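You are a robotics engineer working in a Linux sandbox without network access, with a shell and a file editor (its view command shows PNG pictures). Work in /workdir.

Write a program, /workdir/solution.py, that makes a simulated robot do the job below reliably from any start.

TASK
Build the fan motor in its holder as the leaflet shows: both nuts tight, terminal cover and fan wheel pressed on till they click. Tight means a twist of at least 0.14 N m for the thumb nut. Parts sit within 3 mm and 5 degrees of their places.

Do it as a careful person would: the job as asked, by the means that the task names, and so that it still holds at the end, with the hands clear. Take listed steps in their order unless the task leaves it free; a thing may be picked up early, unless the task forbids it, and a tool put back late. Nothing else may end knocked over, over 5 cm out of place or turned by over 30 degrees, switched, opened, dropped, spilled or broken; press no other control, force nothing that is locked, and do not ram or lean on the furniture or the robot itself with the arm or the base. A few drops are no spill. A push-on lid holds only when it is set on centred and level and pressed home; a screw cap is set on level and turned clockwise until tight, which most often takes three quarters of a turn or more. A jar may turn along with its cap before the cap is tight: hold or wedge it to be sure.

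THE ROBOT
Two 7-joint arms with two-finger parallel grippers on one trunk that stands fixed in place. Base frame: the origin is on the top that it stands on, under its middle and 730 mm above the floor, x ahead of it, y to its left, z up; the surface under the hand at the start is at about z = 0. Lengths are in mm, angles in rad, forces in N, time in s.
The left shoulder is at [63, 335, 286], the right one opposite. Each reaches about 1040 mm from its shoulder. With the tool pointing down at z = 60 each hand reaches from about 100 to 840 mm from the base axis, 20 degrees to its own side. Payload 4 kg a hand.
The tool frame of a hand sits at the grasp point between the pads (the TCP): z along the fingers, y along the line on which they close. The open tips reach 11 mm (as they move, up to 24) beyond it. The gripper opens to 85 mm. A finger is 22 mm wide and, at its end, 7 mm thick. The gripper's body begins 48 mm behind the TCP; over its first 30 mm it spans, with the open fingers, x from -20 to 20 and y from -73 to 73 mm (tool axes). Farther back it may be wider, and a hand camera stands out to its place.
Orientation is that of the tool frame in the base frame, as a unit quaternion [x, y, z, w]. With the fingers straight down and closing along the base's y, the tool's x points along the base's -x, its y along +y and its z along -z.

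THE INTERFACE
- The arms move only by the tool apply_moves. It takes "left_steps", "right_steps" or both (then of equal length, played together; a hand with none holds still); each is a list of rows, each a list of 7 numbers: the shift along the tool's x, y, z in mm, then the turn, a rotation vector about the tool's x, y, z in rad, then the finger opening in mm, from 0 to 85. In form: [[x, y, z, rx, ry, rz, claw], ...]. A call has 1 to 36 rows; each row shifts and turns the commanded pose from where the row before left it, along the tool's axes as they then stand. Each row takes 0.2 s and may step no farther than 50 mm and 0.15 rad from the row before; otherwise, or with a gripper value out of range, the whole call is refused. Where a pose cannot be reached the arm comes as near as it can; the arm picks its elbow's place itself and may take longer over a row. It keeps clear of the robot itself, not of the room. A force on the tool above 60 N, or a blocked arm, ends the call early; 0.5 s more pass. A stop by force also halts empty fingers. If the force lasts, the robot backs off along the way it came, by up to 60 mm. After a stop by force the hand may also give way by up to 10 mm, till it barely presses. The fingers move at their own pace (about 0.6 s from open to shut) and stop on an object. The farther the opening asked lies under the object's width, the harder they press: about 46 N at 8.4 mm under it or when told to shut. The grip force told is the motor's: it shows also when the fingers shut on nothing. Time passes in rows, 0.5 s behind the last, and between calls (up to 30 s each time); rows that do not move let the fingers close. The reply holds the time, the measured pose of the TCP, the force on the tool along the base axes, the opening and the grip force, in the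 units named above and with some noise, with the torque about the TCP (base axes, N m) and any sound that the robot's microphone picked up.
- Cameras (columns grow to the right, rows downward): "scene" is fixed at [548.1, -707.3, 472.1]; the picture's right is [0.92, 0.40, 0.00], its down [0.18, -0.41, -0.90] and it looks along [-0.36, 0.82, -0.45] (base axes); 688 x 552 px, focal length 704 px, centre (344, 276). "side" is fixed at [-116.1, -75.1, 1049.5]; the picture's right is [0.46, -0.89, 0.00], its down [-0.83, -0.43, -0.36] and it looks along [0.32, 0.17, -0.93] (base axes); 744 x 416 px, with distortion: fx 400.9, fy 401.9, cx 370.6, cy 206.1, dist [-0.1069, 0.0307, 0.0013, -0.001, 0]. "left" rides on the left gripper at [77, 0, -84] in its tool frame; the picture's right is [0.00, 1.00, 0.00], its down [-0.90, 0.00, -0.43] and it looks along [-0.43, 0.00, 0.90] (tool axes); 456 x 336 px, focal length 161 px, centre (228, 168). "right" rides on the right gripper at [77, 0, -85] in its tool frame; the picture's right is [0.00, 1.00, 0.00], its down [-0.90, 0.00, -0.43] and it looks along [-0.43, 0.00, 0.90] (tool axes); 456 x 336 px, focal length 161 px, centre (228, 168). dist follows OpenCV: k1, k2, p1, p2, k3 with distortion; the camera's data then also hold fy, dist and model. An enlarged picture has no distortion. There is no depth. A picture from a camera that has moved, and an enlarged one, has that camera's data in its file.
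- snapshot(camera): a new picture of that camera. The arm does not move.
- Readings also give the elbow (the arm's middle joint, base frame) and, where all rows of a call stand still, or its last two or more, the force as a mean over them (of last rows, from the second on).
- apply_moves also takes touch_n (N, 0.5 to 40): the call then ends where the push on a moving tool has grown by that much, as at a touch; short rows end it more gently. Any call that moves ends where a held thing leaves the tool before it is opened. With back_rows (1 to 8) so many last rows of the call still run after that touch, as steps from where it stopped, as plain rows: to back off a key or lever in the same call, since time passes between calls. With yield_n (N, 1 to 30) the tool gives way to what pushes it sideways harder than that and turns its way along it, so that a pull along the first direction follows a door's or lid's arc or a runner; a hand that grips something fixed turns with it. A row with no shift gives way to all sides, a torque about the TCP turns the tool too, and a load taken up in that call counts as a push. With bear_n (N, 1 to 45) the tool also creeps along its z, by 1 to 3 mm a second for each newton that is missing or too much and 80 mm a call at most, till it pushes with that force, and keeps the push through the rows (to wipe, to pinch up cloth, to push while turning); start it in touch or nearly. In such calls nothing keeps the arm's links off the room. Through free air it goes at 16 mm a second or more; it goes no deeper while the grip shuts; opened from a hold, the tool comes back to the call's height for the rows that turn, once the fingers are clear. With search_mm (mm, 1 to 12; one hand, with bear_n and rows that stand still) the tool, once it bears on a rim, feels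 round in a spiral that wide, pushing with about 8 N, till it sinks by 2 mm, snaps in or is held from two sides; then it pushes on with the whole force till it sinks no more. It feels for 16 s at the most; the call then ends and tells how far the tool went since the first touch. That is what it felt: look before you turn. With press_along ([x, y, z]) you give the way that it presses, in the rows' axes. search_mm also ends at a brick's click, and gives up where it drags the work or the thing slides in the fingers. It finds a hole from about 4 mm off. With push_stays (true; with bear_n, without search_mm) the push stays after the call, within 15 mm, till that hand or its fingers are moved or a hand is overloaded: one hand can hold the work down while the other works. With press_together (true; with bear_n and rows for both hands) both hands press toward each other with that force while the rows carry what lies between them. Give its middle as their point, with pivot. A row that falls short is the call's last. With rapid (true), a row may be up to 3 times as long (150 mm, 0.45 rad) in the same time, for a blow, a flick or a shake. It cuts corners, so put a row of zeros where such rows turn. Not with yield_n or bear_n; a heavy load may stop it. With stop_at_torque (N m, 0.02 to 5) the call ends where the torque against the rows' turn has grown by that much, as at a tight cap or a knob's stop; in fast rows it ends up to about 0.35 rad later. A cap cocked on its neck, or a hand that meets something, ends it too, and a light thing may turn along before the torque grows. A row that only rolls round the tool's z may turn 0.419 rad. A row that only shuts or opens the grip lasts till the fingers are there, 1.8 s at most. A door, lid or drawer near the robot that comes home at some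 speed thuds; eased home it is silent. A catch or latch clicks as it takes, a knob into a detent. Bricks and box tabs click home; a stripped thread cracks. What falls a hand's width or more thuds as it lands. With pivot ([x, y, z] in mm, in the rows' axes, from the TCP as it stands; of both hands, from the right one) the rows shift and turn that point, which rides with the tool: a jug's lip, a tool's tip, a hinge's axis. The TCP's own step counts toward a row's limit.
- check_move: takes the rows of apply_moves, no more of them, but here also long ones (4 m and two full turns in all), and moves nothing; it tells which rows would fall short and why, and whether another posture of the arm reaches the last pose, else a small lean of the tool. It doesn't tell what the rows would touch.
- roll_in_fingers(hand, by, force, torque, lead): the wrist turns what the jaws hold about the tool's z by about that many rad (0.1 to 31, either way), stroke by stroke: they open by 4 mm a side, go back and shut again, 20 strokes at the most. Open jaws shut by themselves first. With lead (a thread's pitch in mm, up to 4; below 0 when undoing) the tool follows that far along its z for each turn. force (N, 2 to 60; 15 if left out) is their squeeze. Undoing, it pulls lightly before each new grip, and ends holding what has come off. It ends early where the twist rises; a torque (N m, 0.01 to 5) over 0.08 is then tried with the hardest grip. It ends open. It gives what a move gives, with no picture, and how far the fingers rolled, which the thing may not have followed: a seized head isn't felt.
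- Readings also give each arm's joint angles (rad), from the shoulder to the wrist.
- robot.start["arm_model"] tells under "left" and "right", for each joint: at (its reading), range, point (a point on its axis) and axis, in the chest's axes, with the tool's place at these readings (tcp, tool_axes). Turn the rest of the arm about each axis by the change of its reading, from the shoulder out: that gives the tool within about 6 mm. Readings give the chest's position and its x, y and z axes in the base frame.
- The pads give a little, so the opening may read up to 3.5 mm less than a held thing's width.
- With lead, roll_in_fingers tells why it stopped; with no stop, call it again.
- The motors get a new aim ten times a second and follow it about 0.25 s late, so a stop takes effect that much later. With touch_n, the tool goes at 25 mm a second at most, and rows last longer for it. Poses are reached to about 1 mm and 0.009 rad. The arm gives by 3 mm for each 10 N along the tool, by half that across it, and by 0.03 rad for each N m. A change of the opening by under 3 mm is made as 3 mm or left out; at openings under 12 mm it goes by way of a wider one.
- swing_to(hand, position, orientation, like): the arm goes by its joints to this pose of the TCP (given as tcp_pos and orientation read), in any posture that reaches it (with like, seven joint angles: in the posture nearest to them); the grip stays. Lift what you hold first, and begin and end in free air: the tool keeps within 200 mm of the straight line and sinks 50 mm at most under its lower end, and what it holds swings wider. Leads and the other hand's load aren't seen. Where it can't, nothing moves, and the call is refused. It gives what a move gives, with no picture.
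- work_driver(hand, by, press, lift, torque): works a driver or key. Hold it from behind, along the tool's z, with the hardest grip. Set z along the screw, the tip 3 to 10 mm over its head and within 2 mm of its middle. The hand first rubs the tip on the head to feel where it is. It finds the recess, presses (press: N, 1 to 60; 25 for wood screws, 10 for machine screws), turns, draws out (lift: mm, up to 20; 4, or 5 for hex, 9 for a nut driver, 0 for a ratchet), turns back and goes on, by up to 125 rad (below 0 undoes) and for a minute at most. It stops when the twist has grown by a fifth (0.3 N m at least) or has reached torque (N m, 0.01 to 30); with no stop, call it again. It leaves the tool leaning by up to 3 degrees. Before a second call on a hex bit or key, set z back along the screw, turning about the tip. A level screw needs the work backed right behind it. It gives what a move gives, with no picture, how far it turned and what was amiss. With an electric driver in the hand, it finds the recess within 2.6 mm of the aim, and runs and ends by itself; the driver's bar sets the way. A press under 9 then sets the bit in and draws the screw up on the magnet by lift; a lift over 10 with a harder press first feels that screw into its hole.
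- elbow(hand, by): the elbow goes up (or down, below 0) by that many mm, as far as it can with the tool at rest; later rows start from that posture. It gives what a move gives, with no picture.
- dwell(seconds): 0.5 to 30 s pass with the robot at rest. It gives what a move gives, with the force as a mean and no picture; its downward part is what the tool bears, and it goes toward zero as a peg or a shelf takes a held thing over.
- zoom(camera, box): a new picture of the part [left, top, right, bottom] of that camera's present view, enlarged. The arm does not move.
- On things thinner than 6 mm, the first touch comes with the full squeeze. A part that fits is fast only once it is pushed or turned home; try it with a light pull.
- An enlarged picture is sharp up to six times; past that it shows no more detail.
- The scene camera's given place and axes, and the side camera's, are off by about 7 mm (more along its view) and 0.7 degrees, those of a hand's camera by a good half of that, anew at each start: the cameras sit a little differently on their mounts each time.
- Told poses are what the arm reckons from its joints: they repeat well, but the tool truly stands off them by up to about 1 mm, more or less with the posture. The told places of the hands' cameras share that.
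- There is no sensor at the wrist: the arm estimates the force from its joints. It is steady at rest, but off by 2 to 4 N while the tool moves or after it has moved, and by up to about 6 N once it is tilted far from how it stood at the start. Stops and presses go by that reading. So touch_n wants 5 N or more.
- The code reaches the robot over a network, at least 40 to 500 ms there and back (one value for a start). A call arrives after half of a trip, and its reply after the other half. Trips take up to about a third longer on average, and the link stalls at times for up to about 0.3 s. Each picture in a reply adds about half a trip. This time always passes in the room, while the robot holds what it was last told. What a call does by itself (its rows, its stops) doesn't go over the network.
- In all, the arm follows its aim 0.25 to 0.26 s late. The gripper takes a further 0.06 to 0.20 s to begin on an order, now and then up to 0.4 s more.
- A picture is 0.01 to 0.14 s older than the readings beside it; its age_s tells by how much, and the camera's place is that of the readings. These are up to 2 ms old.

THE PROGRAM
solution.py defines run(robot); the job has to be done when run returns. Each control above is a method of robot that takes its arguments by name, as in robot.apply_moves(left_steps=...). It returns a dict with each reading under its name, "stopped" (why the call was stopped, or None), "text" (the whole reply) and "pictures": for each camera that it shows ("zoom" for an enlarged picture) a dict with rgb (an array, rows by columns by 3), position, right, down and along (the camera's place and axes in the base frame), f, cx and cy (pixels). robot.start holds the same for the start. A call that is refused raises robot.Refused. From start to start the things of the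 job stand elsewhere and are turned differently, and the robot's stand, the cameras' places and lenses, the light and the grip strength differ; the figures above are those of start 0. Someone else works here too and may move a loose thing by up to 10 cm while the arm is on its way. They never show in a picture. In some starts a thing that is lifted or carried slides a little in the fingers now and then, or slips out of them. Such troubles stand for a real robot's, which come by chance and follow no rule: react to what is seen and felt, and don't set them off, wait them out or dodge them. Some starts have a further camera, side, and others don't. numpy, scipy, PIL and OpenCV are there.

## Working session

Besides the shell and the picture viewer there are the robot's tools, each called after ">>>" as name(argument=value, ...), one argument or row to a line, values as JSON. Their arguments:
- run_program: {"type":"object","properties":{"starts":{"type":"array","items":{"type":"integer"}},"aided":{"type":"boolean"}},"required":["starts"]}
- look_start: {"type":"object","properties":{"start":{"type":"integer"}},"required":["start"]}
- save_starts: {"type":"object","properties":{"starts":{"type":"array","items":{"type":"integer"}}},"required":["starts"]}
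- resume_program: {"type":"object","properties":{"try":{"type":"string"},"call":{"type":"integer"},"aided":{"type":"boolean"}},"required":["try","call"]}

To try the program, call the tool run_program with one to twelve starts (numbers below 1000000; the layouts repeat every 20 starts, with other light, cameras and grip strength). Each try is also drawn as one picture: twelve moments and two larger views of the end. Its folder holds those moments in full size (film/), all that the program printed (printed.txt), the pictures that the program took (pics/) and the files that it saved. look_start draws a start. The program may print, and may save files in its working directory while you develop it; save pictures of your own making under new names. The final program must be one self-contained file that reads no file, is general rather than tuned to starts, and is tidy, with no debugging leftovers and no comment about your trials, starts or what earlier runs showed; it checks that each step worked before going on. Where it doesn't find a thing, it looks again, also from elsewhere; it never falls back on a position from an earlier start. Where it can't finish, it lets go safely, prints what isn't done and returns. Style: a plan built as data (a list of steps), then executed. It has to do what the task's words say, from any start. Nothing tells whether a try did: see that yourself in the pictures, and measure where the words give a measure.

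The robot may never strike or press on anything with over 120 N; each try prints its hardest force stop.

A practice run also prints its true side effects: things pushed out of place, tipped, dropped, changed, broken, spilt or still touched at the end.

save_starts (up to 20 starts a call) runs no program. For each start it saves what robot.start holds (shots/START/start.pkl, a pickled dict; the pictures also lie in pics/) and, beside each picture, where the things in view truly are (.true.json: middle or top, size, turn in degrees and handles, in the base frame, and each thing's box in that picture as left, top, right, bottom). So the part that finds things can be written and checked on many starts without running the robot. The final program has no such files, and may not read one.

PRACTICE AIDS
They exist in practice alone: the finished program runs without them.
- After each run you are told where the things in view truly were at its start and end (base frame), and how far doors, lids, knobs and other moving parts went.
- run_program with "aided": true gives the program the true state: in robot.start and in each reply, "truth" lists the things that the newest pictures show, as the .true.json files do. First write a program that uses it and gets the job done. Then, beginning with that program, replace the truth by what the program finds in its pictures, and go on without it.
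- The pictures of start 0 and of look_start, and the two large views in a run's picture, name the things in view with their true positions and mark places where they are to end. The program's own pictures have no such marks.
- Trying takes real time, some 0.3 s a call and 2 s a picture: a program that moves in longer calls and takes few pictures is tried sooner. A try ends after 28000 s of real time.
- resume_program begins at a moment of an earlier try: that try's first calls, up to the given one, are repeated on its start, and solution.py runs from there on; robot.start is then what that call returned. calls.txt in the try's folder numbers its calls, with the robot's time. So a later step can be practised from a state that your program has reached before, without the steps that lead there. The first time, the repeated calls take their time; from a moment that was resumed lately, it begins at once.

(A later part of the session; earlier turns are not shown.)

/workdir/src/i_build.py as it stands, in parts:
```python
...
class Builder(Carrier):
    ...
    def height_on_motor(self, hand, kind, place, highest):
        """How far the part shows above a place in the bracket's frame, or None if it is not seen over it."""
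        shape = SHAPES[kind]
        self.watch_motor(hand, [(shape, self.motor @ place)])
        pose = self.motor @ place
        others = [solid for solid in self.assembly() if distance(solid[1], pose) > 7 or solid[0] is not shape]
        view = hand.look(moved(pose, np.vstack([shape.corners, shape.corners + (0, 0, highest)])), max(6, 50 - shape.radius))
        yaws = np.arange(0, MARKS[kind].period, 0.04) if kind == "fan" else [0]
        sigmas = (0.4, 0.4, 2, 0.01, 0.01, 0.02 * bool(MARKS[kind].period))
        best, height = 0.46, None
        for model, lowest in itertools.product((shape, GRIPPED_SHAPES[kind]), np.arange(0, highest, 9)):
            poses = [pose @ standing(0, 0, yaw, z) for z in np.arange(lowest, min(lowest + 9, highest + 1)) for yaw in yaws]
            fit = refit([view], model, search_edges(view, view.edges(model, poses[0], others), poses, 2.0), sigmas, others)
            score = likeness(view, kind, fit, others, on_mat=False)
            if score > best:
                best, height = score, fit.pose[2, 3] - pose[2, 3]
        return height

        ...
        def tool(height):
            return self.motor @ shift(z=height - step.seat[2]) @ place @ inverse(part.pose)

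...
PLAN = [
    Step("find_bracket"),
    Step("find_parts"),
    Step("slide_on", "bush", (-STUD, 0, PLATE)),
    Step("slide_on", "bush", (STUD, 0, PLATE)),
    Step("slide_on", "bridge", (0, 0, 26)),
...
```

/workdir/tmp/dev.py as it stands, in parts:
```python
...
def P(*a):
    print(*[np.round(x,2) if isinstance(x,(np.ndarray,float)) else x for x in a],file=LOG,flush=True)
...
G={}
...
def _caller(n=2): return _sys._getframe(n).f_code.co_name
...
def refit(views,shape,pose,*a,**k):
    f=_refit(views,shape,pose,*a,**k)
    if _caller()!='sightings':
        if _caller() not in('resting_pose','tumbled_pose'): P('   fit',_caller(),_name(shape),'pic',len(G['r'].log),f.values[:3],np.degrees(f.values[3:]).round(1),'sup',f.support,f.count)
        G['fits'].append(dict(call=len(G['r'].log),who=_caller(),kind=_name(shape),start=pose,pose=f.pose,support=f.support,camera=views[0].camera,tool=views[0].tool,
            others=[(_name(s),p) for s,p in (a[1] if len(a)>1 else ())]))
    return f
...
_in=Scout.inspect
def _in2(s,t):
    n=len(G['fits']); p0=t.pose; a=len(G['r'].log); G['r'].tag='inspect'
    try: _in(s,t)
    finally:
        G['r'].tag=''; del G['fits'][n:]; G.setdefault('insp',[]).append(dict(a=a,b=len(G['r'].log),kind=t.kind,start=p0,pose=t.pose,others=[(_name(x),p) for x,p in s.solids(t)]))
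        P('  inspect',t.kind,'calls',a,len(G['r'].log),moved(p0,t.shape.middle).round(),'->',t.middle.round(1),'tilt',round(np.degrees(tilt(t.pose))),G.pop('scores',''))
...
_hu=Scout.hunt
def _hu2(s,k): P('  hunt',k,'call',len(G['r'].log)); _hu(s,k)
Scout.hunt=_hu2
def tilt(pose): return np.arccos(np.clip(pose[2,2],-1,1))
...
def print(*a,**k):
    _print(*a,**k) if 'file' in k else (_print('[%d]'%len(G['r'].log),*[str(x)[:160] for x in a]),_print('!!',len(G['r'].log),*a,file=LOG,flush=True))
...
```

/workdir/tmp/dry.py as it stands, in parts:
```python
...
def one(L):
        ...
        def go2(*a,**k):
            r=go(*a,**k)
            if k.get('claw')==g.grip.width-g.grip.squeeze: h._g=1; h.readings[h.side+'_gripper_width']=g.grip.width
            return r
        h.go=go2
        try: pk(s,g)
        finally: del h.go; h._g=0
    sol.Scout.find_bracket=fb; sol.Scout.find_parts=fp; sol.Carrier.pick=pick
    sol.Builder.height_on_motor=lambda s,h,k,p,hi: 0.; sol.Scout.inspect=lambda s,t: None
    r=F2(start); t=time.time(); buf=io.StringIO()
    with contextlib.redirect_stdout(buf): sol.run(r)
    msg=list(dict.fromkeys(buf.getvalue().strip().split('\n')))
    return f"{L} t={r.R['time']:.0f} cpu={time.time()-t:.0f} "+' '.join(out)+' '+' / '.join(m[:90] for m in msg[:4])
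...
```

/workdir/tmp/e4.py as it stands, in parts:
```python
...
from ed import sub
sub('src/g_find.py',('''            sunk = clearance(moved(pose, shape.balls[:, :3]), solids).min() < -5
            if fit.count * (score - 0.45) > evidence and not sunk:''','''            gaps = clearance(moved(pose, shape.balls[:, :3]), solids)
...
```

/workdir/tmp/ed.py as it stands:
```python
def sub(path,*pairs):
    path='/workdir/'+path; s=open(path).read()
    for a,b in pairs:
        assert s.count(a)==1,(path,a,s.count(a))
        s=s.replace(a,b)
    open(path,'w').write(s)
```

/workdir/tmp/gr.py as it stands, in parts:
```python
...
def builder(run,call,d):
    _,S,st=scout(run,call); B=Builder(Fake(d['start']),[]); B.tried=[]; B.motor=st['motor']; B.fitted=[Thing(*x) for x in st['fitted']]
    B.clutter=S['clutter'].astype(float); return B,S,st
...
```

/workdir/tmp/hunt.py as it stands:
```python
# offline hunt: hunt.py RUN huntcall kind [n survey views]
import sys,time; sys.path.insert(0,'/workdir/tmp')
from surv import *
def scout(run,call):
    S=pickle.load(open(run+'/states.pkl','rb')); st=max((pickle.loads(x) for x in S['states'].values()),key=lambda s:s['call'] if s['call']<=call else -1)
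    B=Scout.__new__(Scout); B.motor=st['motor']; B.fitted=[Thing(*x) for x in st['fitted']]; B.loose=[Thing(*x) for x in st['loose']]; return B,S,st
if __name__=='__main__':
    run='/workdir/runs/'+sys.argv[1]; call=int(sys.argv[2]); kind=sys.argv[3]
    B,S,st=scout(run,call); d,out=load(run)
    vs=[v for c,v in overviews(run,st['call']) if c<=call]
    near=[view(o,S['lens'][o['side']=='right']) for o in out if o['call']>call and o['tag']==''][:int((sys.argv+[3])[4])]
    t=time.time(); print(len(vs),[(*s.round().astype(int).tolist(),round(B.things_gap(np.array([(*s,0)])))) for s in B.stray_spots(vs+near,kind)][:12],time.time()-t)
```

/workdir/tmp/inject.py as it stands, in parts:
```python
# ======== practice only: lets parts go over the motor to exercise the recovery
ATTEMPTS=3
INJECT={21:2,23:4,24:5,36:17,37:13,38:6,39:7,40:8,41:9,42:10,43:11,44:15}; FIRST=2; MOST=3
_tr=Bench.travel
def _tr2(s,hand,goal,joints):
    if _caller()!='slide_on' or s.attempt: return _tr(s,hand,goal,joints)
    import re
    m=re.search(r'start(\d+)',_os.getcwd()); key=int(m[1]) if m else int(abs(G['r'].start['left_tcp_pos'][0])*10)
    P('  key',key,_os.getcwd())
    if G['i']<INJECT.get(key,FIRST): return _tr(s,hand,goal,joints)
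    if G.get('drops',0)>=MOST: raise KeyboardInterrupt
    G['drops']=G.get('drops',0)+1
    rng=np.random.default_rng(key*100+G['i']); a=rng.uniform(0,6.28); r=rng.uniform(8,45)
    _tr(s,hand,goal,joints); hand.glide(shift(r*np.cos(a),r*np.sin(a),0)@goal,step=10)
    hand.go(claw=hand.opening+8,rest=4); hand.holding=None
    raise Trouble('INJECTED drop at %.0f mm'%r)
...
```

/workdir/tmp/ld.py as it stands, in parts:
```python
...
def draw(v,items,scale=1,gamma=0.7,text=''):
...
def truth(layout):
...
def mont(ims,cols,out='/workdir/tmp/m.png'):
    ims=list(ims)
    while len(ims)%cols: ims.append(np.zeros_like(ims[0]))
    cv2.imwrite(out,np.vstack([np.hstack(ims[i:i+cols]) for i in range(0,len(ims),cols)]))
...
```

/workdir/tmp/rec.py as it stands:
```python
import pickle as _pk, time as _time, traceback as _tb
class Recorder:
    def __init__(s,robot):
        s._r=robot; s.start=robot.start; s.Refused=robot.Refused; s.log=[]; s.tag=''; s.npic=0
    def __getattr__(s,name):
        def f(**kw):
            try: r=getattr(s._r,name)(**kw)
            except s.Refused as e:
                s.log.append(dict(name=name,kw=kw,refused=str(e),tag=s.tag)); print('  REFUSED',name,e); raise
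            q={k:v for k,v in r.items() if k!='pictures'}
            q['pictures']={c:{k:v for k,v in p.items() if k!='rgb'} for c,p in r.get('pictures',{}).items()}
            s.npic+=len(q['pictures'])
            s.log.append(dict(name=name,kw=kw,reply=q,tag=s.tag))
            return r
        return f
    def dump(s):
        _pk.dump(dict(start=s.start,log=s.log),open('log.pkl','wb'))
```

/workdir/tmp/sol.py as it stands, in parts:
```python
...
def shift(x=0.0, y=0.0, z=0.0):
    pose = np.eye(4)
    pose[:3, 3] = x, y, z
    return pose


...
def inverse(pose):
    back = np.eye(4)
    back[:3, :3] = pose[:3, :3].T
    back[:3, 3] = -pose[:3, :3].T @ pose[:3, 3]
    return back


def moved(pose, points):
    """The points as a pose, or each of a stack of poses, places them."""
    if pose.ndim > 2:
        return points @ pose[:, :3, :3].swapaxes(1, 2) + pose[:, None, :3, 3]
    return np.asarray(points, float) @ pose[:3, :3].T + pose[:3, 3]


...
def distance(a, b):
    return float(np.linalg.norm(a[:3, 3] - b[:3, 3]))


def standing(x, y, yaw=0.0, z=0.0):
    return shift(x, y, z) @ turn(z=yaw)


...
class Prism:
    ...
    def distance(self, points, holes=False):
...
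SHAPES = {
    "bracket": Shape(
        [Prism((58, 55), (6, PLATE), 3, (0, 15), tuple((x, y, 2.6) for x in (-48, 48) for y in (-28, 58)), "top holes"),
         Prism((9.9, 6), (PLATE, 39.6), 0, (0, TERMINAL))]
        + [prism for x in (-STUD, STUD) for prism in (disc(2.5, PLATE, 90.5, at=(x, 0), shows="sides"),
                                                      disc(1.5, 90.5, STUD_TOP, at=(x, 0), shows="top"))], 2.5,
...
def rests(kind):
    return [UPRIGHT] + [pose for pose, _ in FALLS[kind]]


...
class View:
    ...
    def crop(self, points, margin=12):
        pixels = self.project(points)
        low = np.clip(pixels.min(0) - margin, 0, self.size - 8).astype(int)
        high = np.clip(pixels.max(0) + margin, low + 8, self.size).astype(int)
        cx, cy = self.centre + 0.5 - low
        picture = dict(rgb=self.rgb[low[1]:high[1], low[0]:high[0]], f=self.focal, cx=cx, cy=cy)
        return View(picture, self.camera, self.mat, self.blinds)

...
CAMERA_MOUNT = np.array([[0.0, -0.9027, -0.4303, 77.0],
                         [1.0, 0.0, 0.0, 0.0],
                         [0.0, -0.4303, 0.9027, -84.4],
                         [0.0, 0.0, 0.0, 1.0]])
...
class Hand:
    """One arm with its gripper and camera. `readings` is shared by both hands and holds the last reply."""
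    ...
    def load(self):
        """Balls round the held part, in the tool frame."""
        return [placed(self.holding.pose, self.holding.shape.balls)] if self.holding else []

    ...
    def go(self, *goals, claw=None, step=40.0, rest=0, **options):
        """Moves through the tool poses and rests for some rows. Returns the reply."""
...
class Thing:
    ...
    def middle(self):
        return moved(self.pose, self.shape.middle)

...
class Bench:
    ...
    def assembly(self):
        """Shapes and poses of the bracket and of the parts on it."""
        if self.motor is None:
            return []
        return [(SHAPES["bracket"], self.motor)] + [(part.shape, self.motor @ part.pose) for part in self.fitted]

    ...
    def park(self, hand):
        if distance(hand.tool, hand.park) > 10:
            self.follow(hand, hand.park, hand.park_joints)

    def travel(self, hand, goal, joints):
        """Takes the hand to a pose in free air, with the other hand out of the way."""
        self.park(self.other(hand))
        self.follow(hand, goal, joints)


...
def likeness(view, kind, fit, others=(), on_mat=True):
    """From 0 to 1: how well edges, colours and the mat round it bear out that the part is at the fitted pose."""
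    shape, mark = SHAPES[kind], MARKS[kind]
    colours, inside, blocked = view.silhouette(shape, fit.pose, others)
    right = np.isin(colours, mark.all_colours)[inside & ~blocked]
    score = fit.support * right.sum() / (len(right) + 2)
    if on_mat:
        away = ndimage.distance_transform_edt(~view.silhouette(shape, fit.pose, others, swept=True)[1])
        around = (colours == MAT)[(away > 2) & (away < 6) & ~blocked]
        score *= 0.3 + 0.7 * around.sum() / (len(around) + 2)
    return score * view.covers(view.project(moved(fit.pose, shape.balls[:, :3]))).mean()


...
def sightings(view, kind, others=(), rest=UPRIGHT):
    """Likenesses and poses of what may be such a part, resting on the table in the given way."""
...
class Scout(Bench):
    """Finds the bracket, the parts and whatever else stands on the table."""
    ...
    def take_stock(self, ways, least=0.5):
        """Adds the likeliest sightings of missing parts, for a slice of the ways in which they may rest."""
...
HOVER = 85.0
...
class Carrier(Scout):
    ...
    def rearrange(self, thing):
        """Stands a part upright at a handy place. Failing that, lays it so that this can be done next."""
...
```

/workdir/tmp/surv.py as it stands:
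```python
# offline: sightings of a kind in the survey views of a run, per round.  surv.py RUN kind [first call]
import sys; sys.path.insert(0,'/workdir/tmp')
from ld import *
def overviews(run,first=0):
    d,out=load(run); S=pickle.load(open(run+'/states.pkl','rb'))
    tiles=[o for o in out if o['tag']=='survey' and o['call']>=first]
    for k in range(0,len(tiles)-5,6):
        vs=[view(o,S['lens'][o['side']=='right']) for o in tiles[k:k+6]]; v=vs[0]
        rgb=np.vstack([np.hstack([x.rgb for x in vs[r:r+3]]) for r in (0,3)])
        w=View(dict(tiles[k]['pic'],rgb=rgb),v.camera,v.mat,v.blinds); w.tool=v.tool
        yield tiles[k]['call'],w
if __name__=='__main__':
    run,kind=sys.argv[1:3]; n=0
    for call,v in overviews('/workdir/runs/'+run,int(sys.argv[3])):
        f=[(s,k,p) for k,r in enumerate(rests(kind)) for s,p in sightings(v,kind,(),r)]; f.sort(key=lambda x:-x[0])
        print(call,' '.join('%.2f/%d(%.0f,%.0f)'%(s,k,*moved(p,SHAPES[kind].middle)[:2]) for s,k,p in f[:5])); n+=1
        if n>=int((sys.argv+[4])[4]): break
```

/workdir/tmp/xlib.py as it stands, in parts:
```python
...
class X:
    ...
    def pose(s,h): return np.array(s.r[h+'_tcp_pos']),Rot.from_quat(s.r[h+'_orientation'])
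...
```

```bash
cd /workdir && sed -i 's/best, height = 0.46, None/best, height = 0.5, None/' src/i_build.py && python build.py >/dev/null && cat > tmp/t22.py <<'E'
# first survey of recorded runs, against the layout's truth
import sys,time,re; sys.path.insert(0,'/workdir/tmp')
from hunt import *
import multiprocessing as mp, types
cv2.setNumThreads(1)
def one(run):
    S=pickle.load(open(run+'/states.pkl','rb'))
    if 's1' not in S['states']: return ''
    st=pickle.loads(S['states']['s1']); B=Scout.__new__(Scout); B.motor=st['motor']; B.fitted=[]; B.loose=[]; B.mistaken=[]
    B.kinds=Counter(s.kind for s in PLAN if s.action=='slide_on'); B.views=[]
    for c,v in overviews(run):
        if c<=st['call']: B.views.append((types.SimpleNamespace(lens=inverse(v.tool@CAMERA_MOUNT)@v.camera),v,None))
    B.take_stock(slice(1)); T=truth(int(re.findall(r'\d+',run)[-1])); bad=[]
    for t in B.loose:
        e=min([distance(t.pose,p) for k,p in T if k==t.kind],default=99)
        if e>8: bad.append('%s(%.0f,%.0f) e%.0f'%(t.kind,*t.middle[:2],e))
    ro=sorted([(round(s,2),int(distance(p,[q for k,q in T if k=='rotor'][0])<10)) for _,v,_ in B.views for s,p in sightings(v,'rotor',B.assembly())],reverse=True) if any(k=='rotor' for k,_ in T) else []
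    return '%s %s %s rotor %s/%s'%(run[-2:],dict(B.missing) or '',' '.join(bad),max([s for s,t in ro if t],default=0),max([s for s,t in ro if not t],default=0))
if __name__=='__main__':
    with mp.Pool(2) as p: print(' | '.join(p.map(one,sys.argv[1:],1)))
E
python tmp/t22.py runs/022_* runs/025_*; cat > tmp/t23.py <<'E'
import sys,time; sys.path.insert(0,'/workdir/tmp')
from gr import *
for name,call,xy in (('025_start36',624,(144,-13)),('025_start44',795,(395,209)),('025_start44',795,(300,-150))):
    run='/workdir/runs/'+name; d,out=load(run); B,S,st=builder(run,call,d); sol.Hand.grips=property(lambda h:h.holding is not None)
    t=Thing('fan',standing(*xy,0.3)@rests('fan')[-1]); B.loose=[t]
    for h in B.hands: B.park(h)
    def pick(g):
        print('pick',g.hand.side,g.grip.tips,'lean %.0f'%(180-np.degrees(tilt(t.pose@g.tool))),(t.pose@g.tool)[:3,3]); B.travel(g.hand,shift(z=HOVER)@t.pose@g.tool,g.posture); g.hand.go(claw=22,rest=1); g.hand.holding=Thing('fan',inverse(g.tool)); B.loose.remove(t)
    B.pick=pick; sw=Hand.swing
    def swing(h,goal,j): print('  swing',h.side,goal[:3,3].round(),goal[:3,2],goal[:3,0],j); sw(h,goal,j)
    sol.Hand.swing=swing; t0=time.time()
    try: B.rearrange(t); print([(x.kind,x.pose[:3,3],x.pose[2,2]) for x in B.loose],time.time()-t0)
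    except Trouble as e: print('TROUBLE',e)
    sol.Hand.swing=sw
E
python tmp/t23.py
```

```text
22   rotor 0.92/0.39 | 25   rotor 0.83/0.45 | 26   rotor 0.93/0.39 | 27   rotor 0.89/0.49 | 28   rotor 0.92/0.4 | 29   rotor 0.86/0.38 | 30   rotor 0.9/0.4 | 31   rotor 0.93/0.42 | 32   rotor 0.92/0.42 | 33   rotor 0.91/0.47 | 34   rotor 0.89/0.4 | 35   rotor 0.79/0.37 | 21   rotor 0.86/0.41 | 23   rotor 0.88/0.38 | 24   rotor 0.87/0.41 | 36   rotor 0.87/0.39 | 37   rotor 0.87/0.37 | 38   rotor 0.88/0.51 | 39   rotor 0.95/0.42 | 40   rotor 0.78/0.66 | 41   rotor 0.87/0.51 | 42   rotor 0.92/0.46 | 43   rotor 0.82/0.44 | 44   rotor 0.84/0.43
pick left 35 lean 0 [144.   -13.    59.06]
  swing left [144. -13. 144.] [ 0.  0. -1.] [0.68 0.73 0.  ] [ 1.37  0.33  0.05  2.06 -0.03  0.75 -2.12]
  swing left [420.  12. 270.] [ 0. -1.  0.] [-0.97 -0.    0.26] [ 0.04  0.8   0.03  2.16 -1.6   1.59 -2.02]
  swing right [ 420. -129.  270.] [0. 1. 0.] [-0.87 -0.    0.5 ] [-0.27  0.81  0.03  2.11 -1.29  1.66 -2.31]
  swing left [400. 370. 470.] [ 0.  0. -1.] [-0.76  0.64  0.  ] [ 0.03  0.08  0.17  1.25 -0.02  1.81 -2.3 ]
  swing right [ 296. -200.  144.] [-0. -0. -1.] [-0.71  0.71 -0.  ] [ 0.57  0.17  0.08  2.3  -0.02  0.67  1.89]
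[('fan', array([ 296.29, -200.  ,    0.  ]), np.float64(1.0))] 1.2755684852600098
pick left 35 lean 0 [395.   209.    59.06]
  swing left [395. 209. 144.] [ 0.  0. -1.] [-0.3   0.96  0.  ] [ 0.39  0.34  0.05  2.05 -0.03  0.76 -2.19]
  swing left [420.  12. 270.] [ 0. -1.  0.] [-0.87  0.    0.5 ] [ 0.04  0.8   0.03  2.16 -1.6   1.59 -2.28]
  swing right [ 420. -129.  270.] [0. 1. 0.] [-0.87  0.    0.5 ] [-0.27  0.81  0.03  2.11 -1.29  1.66 -2.31]
  swing left [400. 370. 470.] [ 0.  0. -1.] [-0.76  0.64  0.  ] [ 0.03  0.08  0.18  1.25 -0.02  1.81 -2.3 ]
  swing right [ 296. -100.  144.] [ 0.  0. -1.] [ 0.  1. -0.] [ 0.81  0.29  0.06  2.13 -0.03  0.73  0.83]
[('fan', array([ 296.29, -100.  ,    0.  ]), np.float64(1.0))] 1.497802495956421
pick right 35 lean 0 [ 300.   -150.     59.06]
  swing right [ 300. -150.  144.] [ 0.  0. -1.] [ 0.04 -1.    0.  ] [ 0.7   0.23  0.07  2.21 -0.03  0.7  -2.14]
  swing right [420. -12. 270.] [-0.  1.  0.] [-0.97 -0.    0.26] [ 0.04  0.8   0.03  2.16 -1.6   1.59 -2.02]
  swing left [420. 129. 270.] [-0. -1. -0.] [-0.87 -0.    0.5 ] [-0.27  0.81  0.03  2.11 -1.29  1.66 -2.31]
  swing right [ 400. -370.  470.] [ 0.  0. -1.] [-0.76 -0.64  0.  ] [ 0.03  0.08  0.18  1.25 -0.02  1.81 -2.3 ]
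  swing left [ 296. -100.  144.] [-0. -0. -1.] [ 0.5  -0.87 -0.  ] [ 1.09  0.59  0.04  1.6  -0.03  0.95  0.01]
[('fan', array([ 296.29, -100.  ,    0.  ]), np.float64(1.0))] 0.9914700984954834
```

```bash
cd /workdir && cat > tmp/t24.py <<'E'
import sys,re; sys.path.insert(0,'/workdir/tmp')
from hunt import *
ims=[]
for run in sys.argv[1:]:
    run='/workdir/runs/'+run; S=pickle.load(open(run+'/states.pkl','rb')); st=pickle.loads(S['states']['s1']); T=truth(int(run[-2:])); R=[q for k,q in T if k=='rotor'][0]
    F=[(s,p,v) for c,v in overviews(run) if c<=st['call'] for s,p in sightings(v,'rotor',[(SHAPES['bracket'],st['motor'])]) if distance(p,R)>10]
    for s,p,v in sorted(F,key=lambda x:-x[0])[:2]:
        w=v.crop(moved(p,SHAPES['rotor'].corners),30); ims.append(cv2.resize(draw(w,[(SHAPES['rotor'],p)],3,.7,'%.2f %s'%(s,p[:2,3].round())),(220,260)))
mont(ims,6)
E
python tmp/t24.py 025_start40 025_start41 025_start38
```

```text
(no output)
```

View /workdir/tmp/m.png

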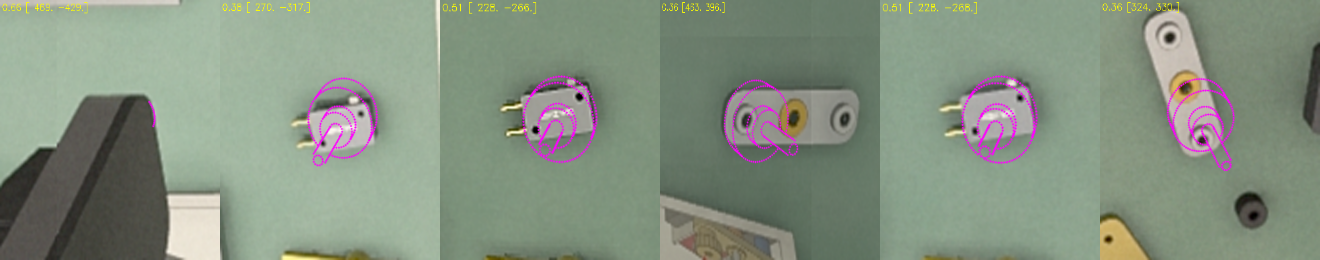

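```bash
cd /workdir && cat > tmp/e5.py <<'E'
import sys; sys.path.insert(0,'/workdir/tmp')
from ed import sub
sub('src/g_find.py',('score = fit.support * right.sum() / (len(right) + 2)','score = fit.support * min(fit.count / 40, 1) * right.sum() / (len(right) + 2)'))
sub('tmp/dev.py',("    if _caller()!='sightings':\n","    if _caller() not in('sightings','resting_pose','tumbled_pose'):\n"),
 ("    try: _in(s,t)\n","    try: return _in(s,t)\n"),
 ("def _hu2(s,k): P('  hunt',k,'call',len(G['r'].log)); _hu(s,k)","def _hu2(s,k):\n    n=len(s.loose); P('  hunt',k,'call',len(G['r'].log),s.falls[-1:]); _hu(s,k); P('  hunted',[(t.middle.round(),round(np.degrees(tilt(t.pose)))) for t in s.loose[n:]],G.pop('scores',''))"))
s=open('/workdir/tmp/inject.py').read(); s=s[:s.index('\n_hu3=')]
s=s.replace('ATTEMPTS=3\n','ATTEMPTS=5\n').replace('INJECT={21:2,23:4,24:5,36:17,37:13,38:6,39:7,40:8,41:9,42:10,43:11,44:15}; FIRST=2; MOST=3','INJECT={21:4,23:6,24:6,36:17,22:17,38:7,39:8,40:8,26:17,27:4,43:15,44:17}; FIRST=2; MOST=2')
s=s.replace("    P('  key',key,_os.getcwd())\n",'')
open('/workdir/tmp/inject.py','w').write(s)
E
python tmp/e5.py && python build.py tmp/rec.py tmp/dev.py tmp/inject.py && python -m pyflakes tmp/sol.py 2>/dev/null; python tmp/dry.py 0 9 2>&1 | cut -c1-200; python tmp/t22.py runs/025_start40 runs/022_start3[0-5]; python -c "import ast;ast.parse(open('solution.py').read())"; cat build.py
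```

```text
0 t=723 cpu=14 busR busR briL32* staL rotL spaL spaL23* colL strL nutL nutL covL fanR slide on bridge: the bridge is not where it was seen / slide on spacer: the spacer is not where it was seen
9 t=781 cpu=13 busL busR briR staL rotR spaL spaL colR strL32*E nutR nutL covR fanR slide on strap: there is no free way for the left hand / slide on strap: the strap is not where it was seen
40   rotor 0.78/0.38 | 30   rotor 0.9/0.4 | 31   rotor 0.93/0.42 | 32   rotor 0.92/0.42 | 33   rotor 0.91/0.47 | 34   rotor 0.89/0.4 | 35   rotor 0.79/0.37
import sys,glob
src='\n\n'.join(open(f).read() for f in sorted(glob.glob('/workdir/src/*.py')))
open('/workdir/tmp/sol.py','w').write(src)
extra=''.join('\n\n'+open(f).read() for f in sys.argv[1:])
open('/workdir/solution.py','w').write(src+extra)
```

```bash
cd /workdir && sed -i 's/sol.Scout.inspect=lambda s,t: None/sol.Scout.inspect=lambda s,t: True/' tmp/dry.py && python tmp/dry.py 2>&1 | cut -c1-200
```

```text
0 t=792 cpu=14 busR busR briL32* briR staL rotL spaL spaL23* spaL colL strL nutL nutL covL fanR 
1 t=868 cpu=16 busL busR briL staL23* staR rotR49 spaR spaL colL strL11 nutL nutR23* nutL covR23* covR fanL 
2 t=691 cpu=10 busR busR briL11 staL rotL spaL spaL colL strL nutL nutR covR fanR 
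3 t=760 cpu=9 busL busL briR staR11 rotR spaR spaL colR strL nutR nutL covR fanR 
4 t=768 cpu=10 busL busL11 briR11E staL rotL spaL spaR colR strR nutL nutR covL fanR 
5 t=761 cpu=10 busL busL briR11E staL rotR spaR spaL11 colL11 strL nutR nutL11 covL fanR 
6 t=717 cpu=10 busL busL briL staL11 rotR49 spaL spaL colL strR nutR nutL covL fanR 
7 t=761 cpu=10 busR busR briL staR23* staR rotL spaL spaL colL strR nutR nutR covR fanL 
8 t=782 cpu=10 busL busL11 briL32* briL11 staR rotL spaL spaR colL strR nutL nutR covR fanR 
9 t=833 cpu=14 busL busR briR staL rotR spaL spaL colR strL32*E strL40*E strL nutR nutL covR fanR slide on strap: there is no free way for the left hand
10 t=709 cpu=10 busL busL briL staL rotR spaR spaL colR strL nutL nutR covR fanR 
11 t=753 cpu=14 busL busL briR staL rotL spaR spaL23* spaR colR strL nutL nutL covR fanR 
12 t=790 cpu=11 busR busR briR staL23* staR rotL spaR spaL colL strL nutL nutR covL fanL 
13 t=709 cpu=10 busL busL briL staR rotR spaR spaR colR strR nutR nutL covL fanR 
14 t=759 cpu=10 busL busL briR staL rotR spaL spaL colL11 strR nutR nutL covR11 fanR 
15 t=715 cpu=10 busL busL briL staR rotR spaR spaR colL strR nutR nutR covR fanL 
16 t=840 cpu=16 busL busL briL staL rotR spaL spaL32* spaL colL strR nutL nutR covR40* covL fanR 
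17 t=744 cpu=10 busL busR briR staL rotL spaL spaL colR strR nutL nutL covR fanR 
18 t=766 cpu=10 busL busL briL11 staR rotR spaL spaR colR11 strL nutL nutR covL fanL 
19 t=740 cpu=9 busL busR briL staL rotL spaL spaR colR strR nutL nutL covLE fanR 
```

```bash
cd /workdir && sed -i 's/27:4,/29:99,/' tmp/inject.py && python build.py tmp/rec.py tmp/dev.py tmp/inject.py && grep -n "^INJECT" solution.py
```

```text
2034:INJECT={21:4,23:6,24:6,36:17,22:17,38:7,39:8,40:8,26:17,29:99,43:15,44:17}; FIRST=2; MOST=2
```

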